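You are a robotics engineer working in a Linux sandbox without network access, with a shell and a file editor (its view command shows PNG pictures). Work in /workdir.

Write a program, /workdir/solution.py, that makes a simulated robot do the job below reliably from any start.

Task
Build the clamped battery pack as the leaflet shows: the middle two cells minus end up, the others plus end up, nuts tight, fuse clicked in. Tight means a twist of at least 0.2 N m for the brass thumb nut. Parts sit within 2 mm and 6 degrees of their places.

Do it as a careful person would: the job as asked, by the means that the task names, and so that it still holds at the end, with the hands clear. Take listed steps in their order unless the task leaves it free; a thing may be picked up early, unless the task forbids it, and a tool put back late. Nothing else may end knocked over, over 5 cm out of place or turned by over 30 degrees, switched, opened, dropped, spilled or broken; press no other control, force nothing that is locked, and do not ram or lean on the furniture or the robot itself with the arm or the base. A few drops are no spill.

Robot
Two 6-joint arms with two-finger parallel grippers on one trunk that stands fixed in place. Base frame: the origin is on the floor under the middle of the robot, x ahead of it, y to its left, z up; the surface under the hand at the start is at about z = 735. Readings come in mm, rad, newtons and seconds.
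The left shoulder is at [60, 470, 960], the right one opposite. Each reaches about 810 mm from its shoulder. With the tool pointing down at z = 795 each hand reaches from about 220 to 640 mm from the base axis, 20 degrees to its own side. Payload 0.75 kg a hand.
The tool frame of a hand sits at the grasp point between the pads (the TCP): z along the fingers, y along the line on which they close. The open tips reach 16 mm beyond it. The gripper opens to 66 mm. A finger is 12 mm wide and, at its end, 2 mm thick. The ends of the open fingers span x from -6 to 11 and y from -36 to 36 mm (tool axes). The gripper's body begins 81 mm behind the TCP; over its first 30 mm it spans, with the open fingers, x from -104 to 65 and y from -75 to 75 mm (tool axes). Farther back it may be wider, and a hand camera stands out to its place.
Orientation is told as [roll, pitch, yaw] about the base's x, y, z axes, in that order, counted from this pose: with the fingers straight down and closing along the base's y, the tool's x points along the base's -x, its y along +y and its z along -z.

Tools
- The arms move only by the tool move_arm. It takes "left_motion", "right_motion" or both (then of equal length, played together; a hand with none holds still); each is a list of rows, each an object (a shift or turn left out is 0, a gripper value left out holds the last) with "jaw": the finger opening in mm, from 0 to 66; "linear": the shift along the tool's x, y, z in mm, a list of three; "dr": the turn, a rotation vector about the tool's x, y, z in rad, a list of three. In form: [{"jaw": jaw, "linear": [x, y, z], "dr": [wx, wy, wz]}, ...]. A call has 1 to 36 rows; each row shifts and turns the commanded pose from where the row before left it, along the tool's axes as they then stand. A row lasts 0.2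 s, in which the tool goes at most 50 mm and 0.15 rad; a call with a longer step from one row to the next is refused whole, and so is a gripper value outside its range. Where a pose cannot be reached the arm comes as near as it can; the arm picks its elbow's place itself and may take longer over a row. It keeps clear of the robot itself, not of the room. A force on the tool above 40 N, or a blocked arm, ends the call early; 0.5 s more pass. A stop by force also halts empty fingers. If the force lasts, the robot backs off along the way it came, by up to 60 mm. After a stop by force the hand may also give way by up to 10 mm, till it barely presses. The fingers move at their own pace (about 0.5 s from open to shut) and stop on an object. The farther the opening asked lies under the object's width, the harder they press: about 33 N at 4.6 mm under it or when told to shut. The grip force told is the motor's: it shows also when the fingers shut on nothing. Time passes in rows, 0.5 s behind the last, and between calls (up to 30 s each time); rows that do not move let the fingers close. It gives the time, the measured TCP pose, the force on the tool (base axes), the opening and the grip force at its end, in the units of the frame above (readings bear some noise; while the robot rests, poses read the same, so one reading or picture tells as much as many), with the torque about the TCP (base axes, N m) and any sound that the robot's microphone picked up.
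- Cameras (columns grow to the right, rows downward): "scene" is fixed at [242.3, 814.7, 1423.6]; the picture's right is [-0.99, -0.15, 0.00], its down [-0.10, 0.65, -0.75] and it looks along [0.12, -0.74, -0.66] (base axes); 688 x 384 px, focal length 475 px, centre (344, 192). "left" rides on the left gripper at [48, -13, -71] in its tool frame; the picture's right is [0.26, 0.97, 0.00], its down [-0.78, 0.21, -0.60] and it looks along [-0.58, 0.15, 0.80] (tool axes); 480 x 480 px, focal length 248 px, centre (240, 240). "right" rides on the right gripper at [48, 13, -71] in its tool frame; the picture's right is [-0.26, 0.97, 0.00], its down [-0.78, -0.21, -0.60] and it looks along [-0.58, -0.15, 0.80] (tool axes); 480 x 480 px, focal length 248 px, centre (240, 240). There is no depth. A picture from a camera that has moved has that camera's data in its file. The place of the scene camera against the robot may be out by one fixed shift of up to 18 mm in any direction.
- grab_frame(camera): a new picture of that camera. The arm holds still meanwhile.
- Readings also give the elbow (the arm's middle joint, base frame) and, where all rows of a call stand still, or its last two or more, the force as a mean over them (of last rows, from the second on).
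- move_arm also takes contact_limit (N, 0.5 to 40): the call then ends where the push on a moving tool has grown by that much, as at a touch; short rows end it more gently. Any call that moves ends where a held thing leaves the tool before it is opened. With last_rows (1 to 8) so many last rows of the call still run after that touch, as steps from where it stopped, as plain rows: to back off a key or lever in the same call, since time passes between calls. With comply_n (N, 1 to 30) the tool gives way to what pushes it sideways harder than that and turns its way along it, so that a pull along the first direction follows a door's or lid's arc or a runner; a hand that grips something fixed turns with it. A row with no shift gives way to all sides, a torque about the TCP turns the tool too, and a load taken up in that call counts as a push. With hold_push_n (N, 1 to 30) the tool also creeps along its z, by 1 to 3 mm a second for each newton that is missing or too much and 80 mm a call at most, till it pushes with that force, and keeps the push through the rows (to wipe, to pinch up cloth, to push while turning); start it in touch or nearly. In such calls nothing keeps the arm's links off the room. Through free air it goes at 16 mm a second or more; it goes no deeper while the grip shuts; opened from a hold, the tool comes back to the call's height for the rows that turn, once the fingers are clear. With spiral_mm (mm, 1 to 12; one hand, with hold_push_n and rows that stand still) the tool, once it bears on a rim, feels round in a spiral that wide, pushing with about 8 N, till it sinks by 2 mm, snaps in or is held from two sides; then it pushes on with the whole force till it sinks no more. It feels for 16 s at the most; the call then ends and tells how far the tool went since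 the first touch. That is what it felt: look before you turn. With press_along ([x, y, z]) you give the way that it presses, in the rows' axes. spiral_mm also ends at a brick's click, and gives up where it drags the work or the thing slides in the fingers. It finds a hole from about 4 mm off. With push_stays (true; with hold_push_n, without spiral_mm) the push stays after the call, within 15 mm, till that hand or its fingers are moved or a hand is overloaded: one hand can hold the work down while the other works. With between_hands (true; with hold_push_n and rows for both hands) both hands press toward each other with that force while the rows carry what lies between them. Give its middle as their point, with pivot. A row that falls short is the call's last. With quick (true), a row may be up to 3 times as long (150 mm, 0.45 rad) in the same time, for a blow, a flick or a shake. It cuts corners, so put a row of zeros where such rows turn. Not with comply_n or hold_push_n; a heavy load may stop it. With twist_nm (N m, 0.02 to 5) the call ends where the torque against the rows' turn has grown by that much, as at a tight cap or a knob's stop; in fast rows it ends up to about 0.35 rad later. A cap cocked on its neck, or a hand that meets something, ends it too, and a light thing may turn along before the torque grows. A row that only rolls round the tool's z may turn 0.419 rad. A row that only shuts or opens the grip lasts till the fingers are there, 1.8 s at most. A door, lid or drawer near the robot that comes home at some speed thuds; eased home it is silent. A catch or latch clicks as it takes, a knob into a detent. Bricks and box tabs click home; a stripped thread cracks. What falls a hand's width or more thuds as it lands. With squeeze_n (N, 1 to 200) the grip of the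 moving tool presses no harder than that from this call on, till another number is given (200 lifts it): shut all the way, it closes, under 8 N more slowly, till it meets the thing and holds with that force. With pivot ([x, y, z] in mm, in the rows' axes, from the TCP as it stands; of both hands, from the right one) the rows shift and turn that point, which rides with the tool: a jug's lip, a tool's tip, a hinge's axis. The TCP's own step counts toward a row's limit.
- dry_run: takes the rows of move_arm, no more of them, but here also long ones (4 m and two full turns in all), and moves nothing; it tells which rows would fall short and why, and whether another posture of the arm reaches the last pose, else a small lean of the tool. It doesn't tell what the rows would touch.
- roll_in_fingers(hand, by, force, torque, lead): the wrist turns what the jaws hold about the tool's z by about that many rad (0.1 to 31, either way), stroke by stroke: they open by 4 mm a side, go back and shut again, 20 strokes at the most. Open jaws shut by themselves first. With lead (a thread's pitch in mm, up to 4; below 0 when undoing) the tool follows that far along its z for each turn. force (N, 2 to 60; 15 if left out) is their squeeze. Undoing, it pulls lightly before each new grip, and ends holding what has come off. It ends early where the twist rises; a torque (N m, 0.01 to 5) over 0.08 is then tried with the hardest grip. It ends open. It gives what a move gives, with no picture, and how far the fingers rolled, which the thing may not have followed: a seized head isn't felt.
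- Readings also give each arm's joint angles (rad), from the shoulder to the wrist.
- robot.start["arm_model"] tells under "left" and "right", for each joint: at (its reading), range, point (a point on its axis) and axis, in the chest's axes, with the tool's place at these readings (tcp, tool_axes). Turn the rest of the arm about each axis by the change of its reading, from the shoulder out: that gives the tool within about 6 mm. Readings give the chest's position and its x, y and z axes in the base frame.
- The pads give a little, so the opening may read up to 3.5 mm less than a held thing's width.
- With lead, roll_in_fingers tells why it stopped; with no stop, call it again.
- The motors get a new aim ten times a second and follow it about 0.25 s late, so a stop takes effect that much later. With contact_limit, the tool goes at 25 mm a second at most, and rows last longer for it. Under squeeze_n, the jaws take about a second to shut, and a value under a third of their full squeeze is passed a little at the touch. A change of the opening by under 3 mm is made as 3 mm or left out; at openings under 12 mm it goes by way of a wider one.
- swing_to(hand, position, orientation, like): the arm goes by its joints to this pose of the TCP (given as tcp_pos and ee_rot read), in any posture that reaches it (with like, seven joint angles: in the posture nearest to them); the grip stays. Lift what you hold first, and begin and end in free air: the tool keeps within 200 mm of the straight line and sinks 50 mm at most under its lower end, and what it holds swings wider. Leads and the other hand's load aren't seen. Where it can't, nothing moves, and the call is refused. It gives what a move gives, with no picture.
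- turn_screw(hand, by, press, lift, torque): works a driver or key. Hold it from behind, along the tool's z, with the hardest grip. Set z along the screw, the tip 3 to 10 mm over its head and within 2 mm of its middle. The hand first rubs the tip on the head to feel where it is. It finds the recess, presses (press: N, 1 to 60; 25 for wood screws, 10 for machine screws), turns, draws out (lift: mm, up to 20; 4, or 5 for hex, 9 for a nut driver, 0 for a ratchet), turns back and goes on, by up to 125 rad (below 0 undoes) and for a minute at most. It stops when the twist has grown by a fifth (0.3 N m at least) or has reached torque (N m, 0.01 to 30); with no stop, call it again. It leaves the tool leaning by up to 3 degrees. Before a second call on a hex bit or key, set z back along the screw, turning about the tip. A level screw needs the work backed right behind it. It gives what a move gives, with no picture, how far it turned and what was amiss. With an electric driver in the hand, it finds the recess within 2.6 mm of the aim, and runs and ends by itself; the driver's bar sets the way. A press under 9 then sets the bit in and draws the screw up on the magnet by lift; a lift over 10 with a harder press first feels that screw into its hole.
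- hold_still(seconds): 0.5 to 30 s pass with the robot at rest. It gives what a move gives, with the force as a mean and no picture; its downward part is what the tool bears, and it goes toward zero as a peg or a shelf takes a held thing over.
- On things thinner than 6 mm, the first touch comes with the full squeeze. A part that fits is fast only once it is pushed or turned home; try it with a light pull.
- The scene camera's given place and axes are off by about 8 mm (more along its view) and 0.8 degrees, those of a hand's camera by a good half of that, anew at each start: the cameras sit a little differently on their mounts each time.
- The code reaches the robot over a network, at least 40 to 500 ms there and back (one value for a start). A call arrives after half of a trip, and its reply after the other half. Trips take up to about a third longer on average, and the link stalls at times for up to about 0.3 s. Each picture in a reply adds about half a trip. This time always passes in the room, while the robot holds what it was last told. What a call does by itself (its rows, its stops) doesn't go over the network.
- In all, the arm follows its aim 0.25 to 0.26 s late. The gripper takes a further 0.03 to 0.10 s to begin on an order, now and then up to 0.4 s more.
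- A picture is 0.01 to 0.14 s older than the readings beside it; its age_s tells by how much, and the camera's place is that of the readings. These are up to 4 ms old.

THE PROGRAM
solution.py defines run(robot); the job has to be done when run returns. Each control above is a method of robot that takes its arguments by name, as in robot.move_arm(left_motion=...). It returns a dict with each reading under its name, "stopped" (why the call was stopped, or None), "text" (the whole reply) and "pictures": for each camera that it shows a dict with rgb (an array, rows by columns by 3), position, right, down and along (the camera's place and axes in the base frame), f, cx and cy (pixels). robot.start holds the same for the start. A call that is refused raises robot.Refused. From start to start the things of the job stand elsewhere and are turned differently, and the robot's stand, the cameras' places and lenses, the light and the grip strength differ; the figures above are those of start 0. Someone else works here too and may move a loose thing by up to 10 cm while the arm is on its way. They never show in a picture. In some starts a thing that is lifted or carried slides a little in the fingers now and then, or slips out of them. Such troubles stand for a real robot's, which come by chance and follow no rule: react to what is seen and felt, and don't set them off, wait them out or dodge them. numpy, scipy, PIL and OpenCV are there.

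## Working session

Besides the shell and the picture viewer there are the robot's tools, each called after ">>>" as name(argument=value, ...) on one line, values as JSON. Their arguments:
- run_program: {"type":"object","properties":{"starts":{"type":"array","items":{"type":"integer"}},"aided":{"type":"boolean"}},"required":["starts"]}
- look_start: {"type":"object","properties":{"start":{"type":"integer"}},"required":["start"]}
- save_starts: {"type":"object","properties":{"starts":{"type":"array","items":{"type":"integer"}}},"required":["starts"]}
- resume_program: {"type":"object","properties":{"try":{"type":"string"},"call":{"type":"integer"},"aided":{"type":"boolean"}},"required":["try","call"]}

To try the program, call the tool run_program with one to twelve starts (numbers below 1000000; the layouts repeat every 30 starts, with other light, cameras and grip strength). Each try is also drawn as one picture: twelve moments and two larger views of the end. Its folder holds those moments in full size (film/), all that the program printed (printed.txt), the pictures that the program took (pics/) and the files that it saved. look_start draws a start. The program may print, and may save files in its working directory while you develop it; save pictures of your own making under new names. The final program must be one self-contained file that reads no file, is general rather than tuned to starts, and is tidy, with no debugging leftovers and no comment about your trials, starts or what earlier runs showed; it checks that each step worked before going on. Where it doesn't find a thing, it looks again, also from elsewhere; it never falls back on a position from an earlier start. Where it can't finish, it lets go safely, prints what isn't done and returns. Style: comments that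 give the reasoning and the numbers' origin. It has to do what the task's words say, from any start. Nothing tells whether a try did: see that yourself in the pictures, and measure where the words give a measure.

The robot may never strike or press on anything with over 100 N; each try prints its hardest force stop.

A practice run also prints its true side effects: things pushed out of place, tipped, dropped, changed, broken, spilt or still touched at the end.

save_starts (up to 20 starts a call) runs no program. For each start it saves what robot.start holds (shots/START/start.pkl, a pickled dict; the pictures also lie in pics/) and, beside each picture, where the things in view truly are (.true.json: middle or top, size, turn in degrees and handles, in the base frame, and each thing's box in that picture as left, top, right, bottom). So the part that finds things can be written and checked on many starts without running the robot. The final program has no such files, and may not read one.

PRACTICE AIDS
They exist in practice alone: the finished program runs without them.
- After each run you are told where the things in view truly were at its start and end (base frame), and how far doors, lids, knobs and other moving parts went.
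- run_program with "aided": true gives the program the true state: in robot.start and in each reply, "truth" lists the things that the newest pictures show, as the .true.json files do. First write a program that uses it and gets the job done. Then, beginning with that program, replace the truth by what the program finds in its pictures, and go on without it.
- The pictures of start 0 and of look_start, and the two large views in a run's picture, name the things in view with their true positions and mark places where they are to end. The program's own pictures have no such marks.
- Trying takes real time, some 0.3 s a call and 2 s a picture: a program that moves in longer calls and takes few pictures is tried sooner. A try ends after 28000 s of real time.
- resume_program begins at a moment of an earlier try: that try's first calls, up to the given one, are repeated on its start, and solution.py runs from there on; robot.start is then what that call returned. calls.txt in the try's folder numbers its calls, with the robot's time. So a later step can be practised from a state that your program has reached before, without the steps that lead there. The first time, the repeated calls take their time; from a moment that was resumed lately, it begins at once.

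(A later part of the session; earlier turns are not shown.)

View /workdir/v/a.png

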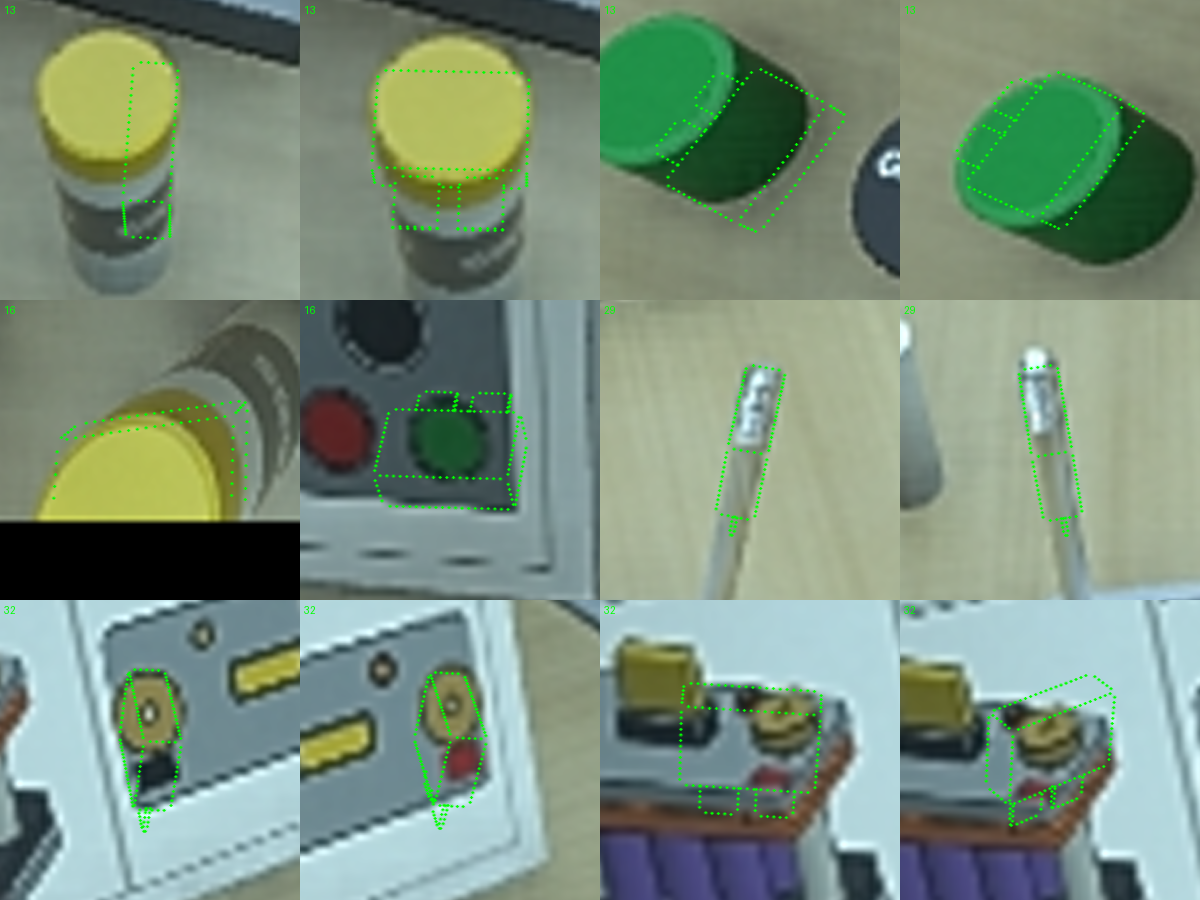

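```bash
cd /workdir && wc -l src/*.py p_dev.py && cat src/g_steps.py
```

```text
    82 src/a_geom.py
   252 src/b_arm.py
   265 src/c_shapes.py
   365 src/d_vision.py
   213 src/e_world.py
   343 src/f_plan.py
   684 src/g_steps.py
   103 p_dev.py
  2307 total


# ---------------------------------------------------------------------------
# The job.
# ---------------------------------------------------------------------------
class Task:
    """One part to build in: its seat in the pack, and the height of the rim or the rods' tips that it has to pass."""

    def __init__(self, words, shape, seat, rim):
        self.words, self.shape, self.seat = words, shape, seat
        self.drop = {NARROW: 7, WIDE: 7, CELL: 6}.get(shape, 0)     # the fingers have no room to take it any lower
        self.on_rods = shape in (*SLABS, SLEEVE, NUT)
        bottom = carry(seat, shape.skin)[:, 2].min()
        self.gate = rim - bottom                                    # so high over its seat it must be lined up
        self.rise = max(self.gate + 32, ROD_TOP + 22 - bottom)      # from here up it is clear of the pack

    def takes(self, thing):
        """Whether this loose thing will do.  A cell is not turned over: two of the six stand minus end up."""
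        return thing.shape is self.shape and thing.seat is None and thing.pose[2, 2] * self.seat[2, 2] > -0.5


CLAMPED = 91.0     # the top of the terminal plate, which the nuts bear on
THREAD = 6.0       # a nut slips onto its rod till it is so far over that
LEAD = 1.0         # and then goes down by this much a turn
LEAST_TWIST = 0.25      # N m: the 0.2 that the task asks, and 0.05 that the wrist's own friction adds to the reading
TWIST = 0.30            # a reading scatters by 0.03, so two are wanted this high; the pads slip at 0.3 to 0.4
STROKE = 5.15      # the roll of the wrist in one stroke, well within its range
# The leaflet's steps.  Each seat's height is the sum of the parts under it.
TASKS = [
    Task('narrow plate into the base', NARROW, flat(-24, 0, 10), 12),
    Task('wide plate into the base', WIDE, flat(12, 0, 10), 12),
    Task('lower frame', LOWER, flat(0, 0, 14), ROD_TOP),
    *(Task('cell, minus end up', CELL, flat(x, y, 14) @ END_OVER_END, 26) for x, y in SLOTS if x == 0),
    *(Task('cell, plus end up', CELL, flat(x, y, 14), 26) for x, y in SLOTS if x != 0),
    *(Task('sleeve', SLEEVE, flat(x, 0, 26), ROD_TOP) for x in (-ROD_X, ROD_X)),
    Task('upper frame', UPPER, flat(0, 0, 72), ROD_TOP),
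    Task('wide plate into the upper frame', WIDE, flat(-12, 0, 79), 81),
    Task('narrow plate into the upper frame', NARROW, flat(24, 0, 79), 81),
    Task('terminal plate', TERMINAL, flat(0, 0, 83), ROD_TOP),
    *(Task('nut', NUT, flat(x, 0, CLAMPED + THREAD), ROD_TOP) for x in (-ROD_X, ROD_X)),
    Task('fuse', FUSE, flat(0, 0, 92), 102),
]
# How far a thing may sit from where it is believed to in the fingers: along x, along z, and turned about y.
AS_TAKEN = (1.7, 0.7, 0.015)       # it still stands at its known height
UNMOVED = (0.3, 0.5, 0.01)
AS_CARRIED = (0.3, 3.3, 0.09)      # it can have slid down or tipped
AFTER_A_SLIP = (2.5, 4.1, 0.15)
# Where a part that does not go in is tried next: again at the middle, then on two rings round it.
SEARCH = [(0, 0), (0, 0), *circle(0.9)[::3], *circle(1.7)[1::2]]


def looking(x, y, z, yaw, lean):
    """Hand pose whose camera looks toward `yaw`, with the fingers leaning that way; angles in degrees."""
    return pose((x, y, z), rot(Z * yaw * DEG) @ rot(-Y * lean * DEG) @ POINT_DOWN)


PARKED = {'left': looking(310, 470, 980, 0, -10), 'right': looking(310, -470, 980, 0, -10)}
# These cover the bench from two sides at least, and vary every joint for the sake of the calibration.
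SURVEY = {'left': [(300, 400, 950, 0, -10), (470, 380, 940, -10, -10), (440, 150, 940, -25, -8), (290, 130, 950, -20, -10),
                   (380, 90, 930, 50, -5), (400, 250, 930, -110, 0), (520, 120, 930, -50, 12)],
          'right': [(300, -260, 950, 0, -10), (420, -100, 940, 20, 0), (290, -40, 950, 15, -8), (340, -40, 930, 95, 0),
                    (370, 40, 920, 60, 18), (480, -30, 920, 45, 18), (400, -100, 920, -45, 0)]}


class Job:
    def __init__(self, robot):
        self.robot = robot
        self.arms = [Arm(robot, 'left'), Arm(robot, 'right')]
        self.world = World(self.arms)
        self.built = []          # the things in the pack, from the base up
        self.pack = None         # the pack's pose
        self.done = {}           # for each task that is done, its thing
        self.tight = False       # whether both nuts are

    # ----- moving and looking -----

    def look(self, arm):
        if arm.held:
            arm.held.pose = arm.hand @ arm.held.grip
        return View(self.robot.grab_frame(camera=arm.side)['pictures'][arm.side], arm)

    def travel(self, arm, hand, jaw=None):
        """Go to a pose by a clear way, with the other arm parked unless it holds the pack down."""
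        for other in self.arms:
            if other is not arm and other.bend > 0 and norm((other.hand - PARKED[other.side])[:3, 3]) > 40:
                other.follow(route(self.world, other, PARKED[other.side]))
        if jaw is not None and abs(jaw - arm.jaw) < 1:
            jaw = None
        arm.command = None       # over thousands of rows the summed command drifts, so it is set anew
        if not arm.follow(route(self.world, arm, hand), jaw=jaw):
            raise Trouble(f'the {arm.side} arm was stopped on its way')

    def survey(self):
        """Learn where the cameras and the hands truly are, and find all the parts."""
        world, views = self.world, []
        for arm in self.arms:
            arm.jump(arm.joints_for(PARKED[arm.side]))
        for arm in self.arms:
            self.travel(arm, looking(*SURVEY[arm.side][0]))
            fingers = []
            for jaw in (20, 35, 50):
                arm.grip(jaw)
                fingers.append(self.look(arm))
            arm.mount = find_mount(fingers, arm.sign)
            own = []
            for place in SURVEY[arm.side]:
                self.travel(arm, looking(*place), WIDEST)
                own.append(self.look(arm))
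            arm.wood = find_wood(own)
            views += own
        world.find_bearings(views)
        for shape in COUNTS:
            world.discover(shape, views)
            if shape in (TERMINAL, CELL, FUSE):
                world.calibrate()
        world.chart(views)
        for shape in COUNTS:
            if shape in world.missing():
                self.search(shape)

    def views_of(self, point, count=2, before=None):
        """Pictures of a point from 170 mm off, from sides as different as can be had, also from a camera's `before`."""
        hands = np.array([looking(*point, *angles) @ pose((20, 0, -170)) for angles in grid(range(0, 360, 30), [0, 15, 30])])
        arm = min((arm for arm in self.arms if not arm.held), key=lambda arm: np.sort(strain(arm, hands))[4])
        costs, points = strain(arm, hands), np.vstack([self.world.solids(None), self.world.relief])
        costs += [(30 - room(arm, hand, WIDEST, points)) / 3 for hand in hands]
        sides, views = unit((hands @ arm.mount)[:, :2, 3] - point[:2]), []
        while len(views) < count and costs.min() < np.inf:
            if before is not None:
                costs += 3 * (1 + sides @ unit(before[:2, 3] - point[:2])) ** 2
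            self.travel(arm, hands[costs.argmin()], WIDEST)
            views.append(self.look(arm))
            before = views[-1].camera
        return views

    def searching(self, likely):
        """Pictures from round a likely point, then from all over the bench."""
        points = sorted(grid([340, 520], [-220, -40, 140, 320]), key=lambda point: norm(point - likely[:2]))
        return (self.views_of(np.append(point[:2], TABLE)) for point in [likely] + points)

    def search(self, shape):
        """Look until all things of a shape are known again."""
        for views in self.searching(self.world.last_seen.get(shape, (420, 100))):
            self.world.review(views)
            if shape not in self.world.missing():
                return
        raise Trouble(f'a {shape.name} is nowhere to be seen')

    def find_pack(self):
        """Measure the pack's pose anew.  Someone may have shifted it, but is taken not to have turned it round."""
        deck, height = self.deck, self.deck.seat[2, 3]
        usual = next(stance for stance in STANCES if stance.shape is deck.shape)
        raised = Stance(deck.shape, usual.rests, [(name, z + height, *rest) for name, z, *rest in usual.pattern])
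        loose = [thing for thing in self.world.things if thing.seat is None]
        for views in self.searching(self.pack[:3, 3]):
            fits = []
            for view in views:
                for pack in [self.pack] + view.candidates(raised, loose)[:4]:
                    pack = pack @ EITHER_WAY[int(pack[:3, 0] @ self.pack[:3, 0] < 0)]
                    others = [(thing.shape, pack @ thing.seat) for thing in self.built if thing is not deck]
                    fits.append(view.sight(deck.shape, pack @ deck.seat, 10, 1.5, blockers=others))
            fit = best_of(fit for fit in fits if good(fit, 0.7, 0.25))
            if fit:
                return self.move_pack(fit.pose @ inv(deck.seat))
        raise Trouble('the pack is nowhere to be seen')

    # ----- taking and setting down -----

    def pick(self, thing, move):
        """Take a thing as planned.  Tells whether it did; if not, what is known of the thing has changed."""
        arm, world, planned = move.arm, self.world, thing.pose
        skew, plate = inv(planned) @ move.start, thing.shape in PLATES
        jaw = opening(move.width + 20 * norm(rotvec(skew)), 7 if plate else PICK_PLAY)
        self.travel(arm, move.start @ move.grip @ pose(-Z * HOVER), jaw)
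        view = self.look(arm)
        fit = world.sight(view, thing, 8, sink=1.5)
        if not good(fit, 0.7, 0.25) or abs(fit.pose[2, 3] - planned[2, 3]) > 4:
            world.forget(thing)
            world.review([view])
            return False
        thing.pose = levelled(fit.pose, planned)
        if world.orient(thing, [view]):
            return False
        if thing in world.stays and norm((thing.pose - planned)[:3, 3]) < 4:
            thing.fits.append(fit)
            world.calibrate()
        world.touch(thing)
        thing.pose = pose(fit.pose[:3, 3], levelled(fit.pose, planned)[:3, :3])
        hand = thing.pose @ skew @ move.grip
        if not arm.reaches(hand):
            return False
        arm.land(hand, 1.5, 0.7 if 0 < move.grip[2, 3] < 1.5 else 1.2, -hand[:3, 2] * 10)       # finer just over the bench
        arm.grip(0)
        if not -4.5 < arm.jaw - move.width < 2:       # the pads give by up to 3.5 mm
            arm.grip(jaw)
            arm.line(hand @ pose(-Z * HOVER))
            return False
        # Closing has centred the thing between the fingers and squared it to them.
        off = unstep(inv(hand) @ arm.hand) * (1, 0, 1, 0, 1, 0)
        arm.held, arm.clasp, thing.grip = thing, arm.jaw, inv(move.grip @ step(off))
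        thing.handled, thing.askew = True, False
        self.check_held(self.look(arm), (AS_TAKEN, AFTER_A_SLIP))
        arm.line(drawn_in(arm, pose(Z * 30) @ arm.hand))
        return True

    def check_held(self, view, doubts=(UNMOVED, AS_CARRIED, AFTER_A_SLIP)):
        """Measure anew how the thing sits in the fingers.  Tells whether the picture showed that."""
        arm, thing, best = view.arm, view.arm.held, None
        blockers = self.world.blockers(thing, thing.pose)
        for doubt in doubts:       # a farther move is believed only if it explains the picture clearly better
            fit = view.sight_held(thing.shape, thing.grip, doubt, blockers)
            least = 0.86 if thing.shape in PLATES and doubt is not doubts[0] else 0.6       # copper on copper fits many ways
            if good(fit, max(least, best.share + 0.06 if best else 0), 0.1):
                best = fit
            if good(best, 0.88, 0.1):
                break
        if best:
            thing.pose, thing.grip = best.pose, inv(arm.hand) @ best.pose
        return best is not None

    def let_go(self, arm):
        """Open the fingers as far as the neighbours allow."""
        thing, hand = arm.held, arm.hand
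        points = self.world.solids(thing)
        points = points[points[:, 2] > hand[2, 3] + 1.5]
        jaws = [opening(arm.jaw + 1.5, play) for play in (20, 14, 9, PLACE_PLAY)]
        thing.pose, thing.grip, arm.held = hand @ thing.grip, None, None
        arm.grip(next((jaw for jaw in jaws if room(arm, hand, jaw, points) > 3), jaws[-1]))

    def set_down(self, thing, move):
        """Stand the held thing on the bench, and see that it stands there."""
        arm = move.arm
        self.travel(arm, drawn_in(arm, pose(Z * 35) @ move.end @ inv(thing.grip)))
        self.check_held(self.look(arm))
        hand = move.end @ inv(thing.grip)
        arm.line(pose(Z * 8) @ hand)
        arm.line(pose(-Z * 2) @ hand, 3)
        self.let_go(arm)
        thing.pose = levelled(thing.pose, move.end)
        arm.line(hand @ pose(-Z * HOVER))
        fit = self.world.sight(self.look(arm), thing, 6)
        if good(fit, 0.7, 0.25):
            thing.pose, thing.fits = levelled(fit.pose, move.end), [fit]
            self.world.stays.append(thing)
        else:
            self.world.forget(thing)

    def put_down(self, arm):
        """Stand the held thing on the nearest free spot that suits the way it is held."""
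        thing, world = arm.held, self.world
        spots = np.vstack([world.spots(thing, rest, 16) for rest in rests_on_bench(thing.shape)])
        if thing.shape.ends == 0:
            spots = (spots[:, None] @ GRIPS[thing.shape].turns).reshape(-1, 4, 4)
        hands, points = spots @ inv(thing.grip), np.vstack([world.solids(thing), world.relief])
        costs = strain(arm, hands) + norm(hands[:, :2, 3] - arm.hand[:2, 3], axis=1) / 200
        best = min(np.argsort(costs)[:300:3],
                   key=lambda k: costs[k] + 8 * math.exp(-room(arm, hands[k], opening(arm.jaw), points) / 8))
        self.set_down(thing, Move(0, arm, end=spots[best]))

    # ----- the pack -----

    def move_pack(self, pack):
        self.pack = pack
        for thing in self.built:
            thing.pose = pack @ thing.seat

    @property
    def deck(self):
        """The uppermost big part in the pack, which is what shows best of it."""
        return [thing for thing in self.built if thing.shape in SLABS][-1]

    def sight_pack(self, view, on_rods, span=None):
        """Measure the pack's pose: afresh within `span` mm, or else as a small correction."""
        world, deck = self.world, self.deck
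        blockers = world.blockers(deck, deck.pose)
        fit = None if span else view.refine(deck.shape, deck.pose, spread(0.7, (0.003, 0.003, 0.006)), blockers)
        if not good(fit, 0.75, 0.15):
            fit = best_of([fit, world.sight(view, deck, span or 4, sink=1.5)])
< truncated lines 289-380 >
...s.append((fit, inv(view.camera) @ seat))
        if not sightings:
            return None
        misfit = lambda six: np.concatenate([six / (span, span, 2.5, 0.03, 0.03, 0.1)]
                                            + [fit.misfit(seat @ step(six)) for fit, seat in sightings])
        off, slope = jacobian(misfit, np.zeros(6))
        return step(-np.linalg.lstsq(slope, off, rcond=None)[0])

    def inspect(self, views, task, thing, span=3):
        """See whether a thing is in its seat.  If so, its task is done and it is part of the pack from now on."""
        off = self.offset(views, task, thing, span)
        self.built = [other for other in self.built if other is not thing]
        self.done.pop(task, None)
        seat = self.pack @ thing.seat
        if off is None:
            seated = False
        elif task.shape in PLATES:       # a pocket has 1 mm of play; a plate beyond that has an edge up on the ridge
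            moves = carry(off, thing.shape.hulls[0]) - thing.shape.hulls[0]
            seated = np.abs(moves[:, :2]).max() < (1.0 if moves[:, 2].max() > 1.3 else 1.8)
        else:                 # one picture tells the height to a few mm; a part that is hung up stands at its gate
            seated = norm(self.miss(thing, seat @ off) / (3, 3, np.clip(task.gate / 2, 4, 6))) < 1
        if seated:
            self.done[task] = thing
            self.built.append(thing)
            self.move_pack(self.pack)
        elif off is not None and task.shape in PLATES:
            thing.pose, thing.seat = levelled(seat @ off, pose(Z * 2) @ seat), None
        else:
            thing.pose = seat
            self.world.forget(thing)

    def line_up(self, arm, task, over, height, aside=(0, 0)):
        """Hold the thing so high over its seat, and land anew till a picture shows it there to half a mm or so."""
        for allowed in np.linspace(0.45, 0.85, 12):
            arm.land(over(height, aside), allowed, 1.3, tries=6)
            arm.settle()
            seen = all(self.aim(arm, task)) or allowed > 0.55
            if seen and np.abs(self.miss(arm.held)[:2] - aside).max() < allowed:
                return
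        raise Trouble(f'the {task.shape.name} cannot be held still over its seat')

    def insert(self, arm, task, over):
        """Lower the held thing into its hole or over the rods.  Where it is stopped, lift it and try beside."""
        for aside in SEARCH:
            arm.land(over(task.gate + 3, aside), 0.7, 2)
            if self.sink(arm, task, lambda height: over(height, aside)):
                return
            arm.line(over(task.gate + 8), 6)
            self.aim(arm, task)
        raise Trouble(f'the {task.shape.name} does not go in')

    def plug(self, arm, task, over):
        """Set the fuse's blades into the slot and push, harder each time, till its latch is heard."""
        height = lambda: (arm.hand - over(0))[2, 3]
        for aside in SEARCH:
            self.line_up(arm, task, over, task.gate + 3, aside)
            arm.heard = ''
            arm.line(over(4, aside), 3)
            arm.push(arm.joints, -Z * 5)
            if height() < 8.3:       # in the slot the blades meet their clips 6.5 mm over the seat; its rim is at 10
                home = arm.joints_for(pose(-Z * height()) @ arm.hand)
                for force in (3, 10, 17, 24):       # push fits take 24 N at most
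                    arm.push(home, -Z * force)
                    if 'snap' in arm.heard or 'click' in arm.heard:
                        break
            arm.settle()
            if 'snap' in arm.heard or 'click' in arm.heard:
                return
            self.aim(arm, task)
            if self.miss(arm.held)[2] < 2:       # home unheard: lifting it would lift the pack
                return
            arm.line(over(task.gate + 8), 6)
            self.aim(arm, task)
        raise Trouble('the fuse does not click in')

    def sink(self, arm, task, over):
        """Go down to the seat in stages, so that a jam builds up no more than about 15 N.  Tells whether it got there."""
        levels = np.linspace(max(task.gate - 4.5, 0), task.drop - 1, int((task.gate - task.drop) / 9) + 2)
        for level in levels:
            arm.line(over(level), 3.5)
            short = (arm.hand - over(max(level, 0)))[2, 3]
            # The arm bends under a load, so its readings show only part of the way that it falls short.
            if short + max(arm.force[2] - 4, 0) / 3 * (level > 2) > (3 if level in levels[[0, -1]] else 4.5):
                return False
            if level == levels[0] and task.shape in SLABS:       # stopped on one rod only, it tips in the fingers
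                self.check_held(self.look(arm))
                if angle_between(arm.held.pose[:3, 2], self.pack[:3, 2]) > 3 * DEG:
                    return False
        return True

    def free_hands(self):
        """After any trouble: get the hands clear and empty, and learn where the pack now is."""
        for arm in self.arms:
            if arm.held and not arm.holds():
                arm.held.pose = arm.hand @ arm.held.grip
                self.world.forget(arm.held)
                arm.held = None
        self.raise_hands()
        for arm in self.arms:
            if arm.held:
                arm.held.seat = None
                self.put_down(arm)
        if self.built:
            self.find_pack()

    def recover(self, trouble):
        for _ in range(4):
            print(f'Trouble: {trouble}.')
            try:
                return self.free_hands()
            except Trouble as further:
                trouble = further
        raise trouble

    def attempt(self, thing, move, task=None):
        """Take a thing, and either build it in for a task or set it down elsewhere."""
        try:
            if self.pick(thing, move):
                self.build_in(task, thing, move) if task else self.set_down(thing, move)
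        except Trouble as trouble:
            if not move.arm.held and thing not in self.built:
                self.world.forget(thing)
            self.recover(trouble)

    def advance(self, task):
        """Make one try at a task, or look for its part."""
        if task.shape not in self.world.missing():
            thing, move, final = plan_task(self.world, self.pack, task)
            if not thing:
                raise Trouble(f'no hand can take the {task.shape.name}')
            return self.attempt(thing, move, task if final else None)
        if norm((self.world.last_seen.get(task.shape, Z) - self.pack[:3, 3])[:2]) < 90:
            thing = Thing(task.shape, self.pack @ task.seat)       # it may be in its seat after all
            thing.seat = task.seat.copy()
            views = self.views_of(self.pack[:3, 3] + Z * task.seat[2, 3], 3)
            self.world.things.append(thing)
            self.inspect(views, task, thing, 10 if task.shape in PLATES else 3)
        if task.shape in self.world.missing():
            self.search(task.shape)

    def do(self, tasks):
        """Work till these tasks are done, always at the first that is not."""
        tries = dict.fromkeys(tasks, 0)
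        while task := next((task for task in tasks if task not in self.done), None):
            tries[task] += 1
            if tries[task] > 12:
                raise Trouble(f'the {task.shape.name} could not be built in')
            self.advance(task)

    def place_base(self):
        """Bring the base to where both hands can work on it."""
        world, move = self.world, None
        for _ in range(5):
            if BASE in world.missing():
                self.search(BASE)
            base = world.all(BASE)[0]
            arrived = move and norm((base.pose - move.end)[:2, [0, 3]] * (60, 1)) < 8
            move = None if arrived else plan_site(world, base, TASKS)
            if not move:
                world.touch(base)
                base.seat, self.built, self.pack = pose(), [base], base.pose
                return
            self.attempt(base, move)
        raise Trouble('the base could not be moved within reach')

    # ----- the nuts -----

    def stroke(self, arm, nut, angle, push, piece):
        """Turn a nut by one stroke of the wrist, as Arm.twist does, or till it is tight."""

        def tight(twist):
            nut.twists = sorted(nut.twists + [twist])[-2:]
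            return nut.twists[0] >= TWIST

        def wound_up(height):
            """The hand so high over its grip on the nut's rim, with the wrist rolled back."""
            at, grip = pose(Z * (height + 4)) @ nut.pose, GRIPS[NUT].hands[0, 0]
            return at @ flat(0, 0, 0, STROKE / 2 - arm.sign * arm.joints_for(at @ grip)[5]) @ grip

        if norm((arm.hand - wound_up(0))[:3, 3]) < 15:       # it is there from the last stroke
            arm.roll(arm.sign * arm.joints[5] - STROKE / 2)
        else:
            self.raise_hands()
            self.travel(arm, wound_up(HOVER), opening(NUT_WIDTH))
        if not self.sight_pack(self.look(arm), False, 6):
            raise Trouble('the pack is not where it was')
        if norm((arm.hand - wound_up(0))[:3, 3] / (1.2, 1.2, 2)) > 1:
            arm.land(wound_up(0), 0.7, 1.2)
        arm.grip(0)
        if abs(arm.jaw - NUT_WIDTH + 1) > 3:
            raise Trouble('the fingers have missed the nut')
        turned = arm.twist(angle, push, piece, tight)
        nut.seat[2, 3] = max(nut.seat[2, 3] - LEAD * turned / (2 * math.pi), CLAMPED)
        self.move_pack(self.pack)
        arm.grip(opening(NUT_WIDTH))

    def run_down(self, nut):
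        """Spin a nut down till it nearly bears.  A push of 10 N keeps the pack still under so little twist."""
        arm = min(self.arms, key=lambda arm: norm(nut.middle - shoulder(arm.sign)))
        for _ in range(12):
            angle = (nut.seat[2, 3] - CLAMPED - 0.3) / LEAD * 2 * math.pi
            if angle > 1:
                self.stroke(arm, nut, min(angle, STROKE), 10, STROKE)

    def shift_pack(self, nut, other):
        """Carry the pack to where both hands can work on a nut, unless it is there."""
        x = nut.seat[0, 3]
        for _ in range(3):
            if awkwardness(self.pack, x) < 1:
                return
            self.raise_hands()
            pack = Thing(PACK, self.pack)
            pack.handled, move = True, plan_shift(self.world, pack, x, other.twists[0] >= LEAST_TWIST)
            if not move.arm or awkwardness(move.end, x) > awkwardness(self.pack, x) - 0.15:
                return
            try:
                if self.pick(pack, move):
                    self.set_down(pack, move)
            finally:
                self.move_pack(levelled(move.arm.hand @ pack.grip if move.arm.held else pack.pose, self.pack))
            if pack not in self.world.stays:
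                self.find_pack()

    def hold_down(self, arm, nut, other):
        """Press on a nut with shut fingers, leaning back so far that the other hand can spin over the other nut."""
        arm.grip(0)
        arm.bend = -1
        hands = np.array([looking(*carry(nut.pose, Z * 18.5), yaw, 66) for yaw in range(0, 360, 5)])       # a tip's corner on it
        gaps = np.array([norm((carry(hand, HAND_CORNERS * (1, arm.sign, 1)) - other.middle)[:, :2], axis=1).min() for hand in hands])
        costs = strain(arm, hands) + (np.maximum(150 - gaps, 0) / 6) ** 2       # a spinning hand sweeps a radius of 112 mm
        hand = hands[(costs + np.minimum(strain(arm, pose(Z * 90) @ hands), 20)).argmin()]
        if costs.min() < np.inf:
            arm.jump(arm.joints_for(pose(Z * 90) @ hand))
        if norm((arm.hand - hand)[:2, 3]) > 25 or arm.joints[4] > 0:
            raise Trouble(f'the {arm.side} hand cannot get to the pack')
        arm.land(pose(Z * 12) @ hand, 1.5, 4)
        arm.line(pose(Z * (hand[2, 3] - 2 - arm.hand[2, 3])) @ arm.hand, 3)
        for _ in range(2):       # the links bend under the first push, which takes some of it off
            arm.push(arm.joints, -Z * 14)

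    def let_up(self, arm):
        """Take the hand that holds the pack down away."""
        if arm.joints[4] < 0:
            arm.line(pose(Z * 90) @ arm.hand)
        arm.bend = 1
        arm.jump(arm.joints_for(PARKED[arm.side]))

    def tighten(self, nut, other):
        """Tighten a nut, while the other hand keeps the pack from turning along."""
        self.shift_pack(nut, other)
        holder, arm = sorted(self.arms, key=lambda arm: arm.sign * (nut.middle - other.middle)[1])
        self.raise_hands()
        self.travel(holder, PARKED[holder.side])
        try:
            self.hold_down(holder, other, nut)
            nut.twists = [0, 0]
            for _ in range(5):
                self.stroke(arm, nut, STROKE, 4, 0.26)       # once it bears, its twist grows by 0.13 N m in such a piece
                if nut.twists[0] >= TWIST:
                    return
            if nut.twists[0] < LEAST_TWIST:
                raise Trouble('a nut does not get tight')
        finally:
            arm.grip(opening(NUT_WIDTH))
            self.raise_hands()
            self.let_up(holder)

    def clamp(self):
        """Run both nuts down before either is tightened, so that the terminal plate stays level."""
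        nuts = [thing for thing in self.built if thing.shape is NUT]
        one, other = sorted(nuts, key=lambda nut: awkwardness(self.pack, nut.seat[0, 3]))
        for action, *arguments in ((self.run_down, one), (self.run_down, other), (self.tighten, one, other), (self.tighten, other, one)):
            for last in (False, False, True):
                try:
                    action(*arguments)
                    break
                except Trouble as trouble:
                    for arm in self.arms:
                        if not arm.held:
                            arm.grip(opening(NUT_WIDTH, 20))
                    self.recover(trouble)
                    if last:
                        raise
        self.tight = True

    # ----- the whole job -----

    def work(self):
        self.survey()
        self.place_base()
        self.do(TASKS[:-1])
        self.clamp()
        self.do(TASKS)

    def withdraw(self):
        """Leave nothing in the fingers, and take the hands away."""
        try:
            if any(arm.held for arm in self.arms):
                self.free_hands()
        finally:
            self.raise_hands()
            for arm in self.arms:
                if arm.mount is not None:
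                    self.travel(arm, PARKED[arm.side])


def run(robot):
    job = Job(robot)
    for part in (job.work, job.withdraw):
        try:
            part()
        except Exception as trouble:       # whatever it was, the hands must still be cleared
            print(f'Stopped: {trouble}.')
    left = [task.words for task in TASKS if task not in job.done] + ['tightening the nuts'] * (not job.tight)
    print('Not done: ' + '; '.join(left) if left else 'The pack is built, its nuts are tight and the fuse is in.')
```

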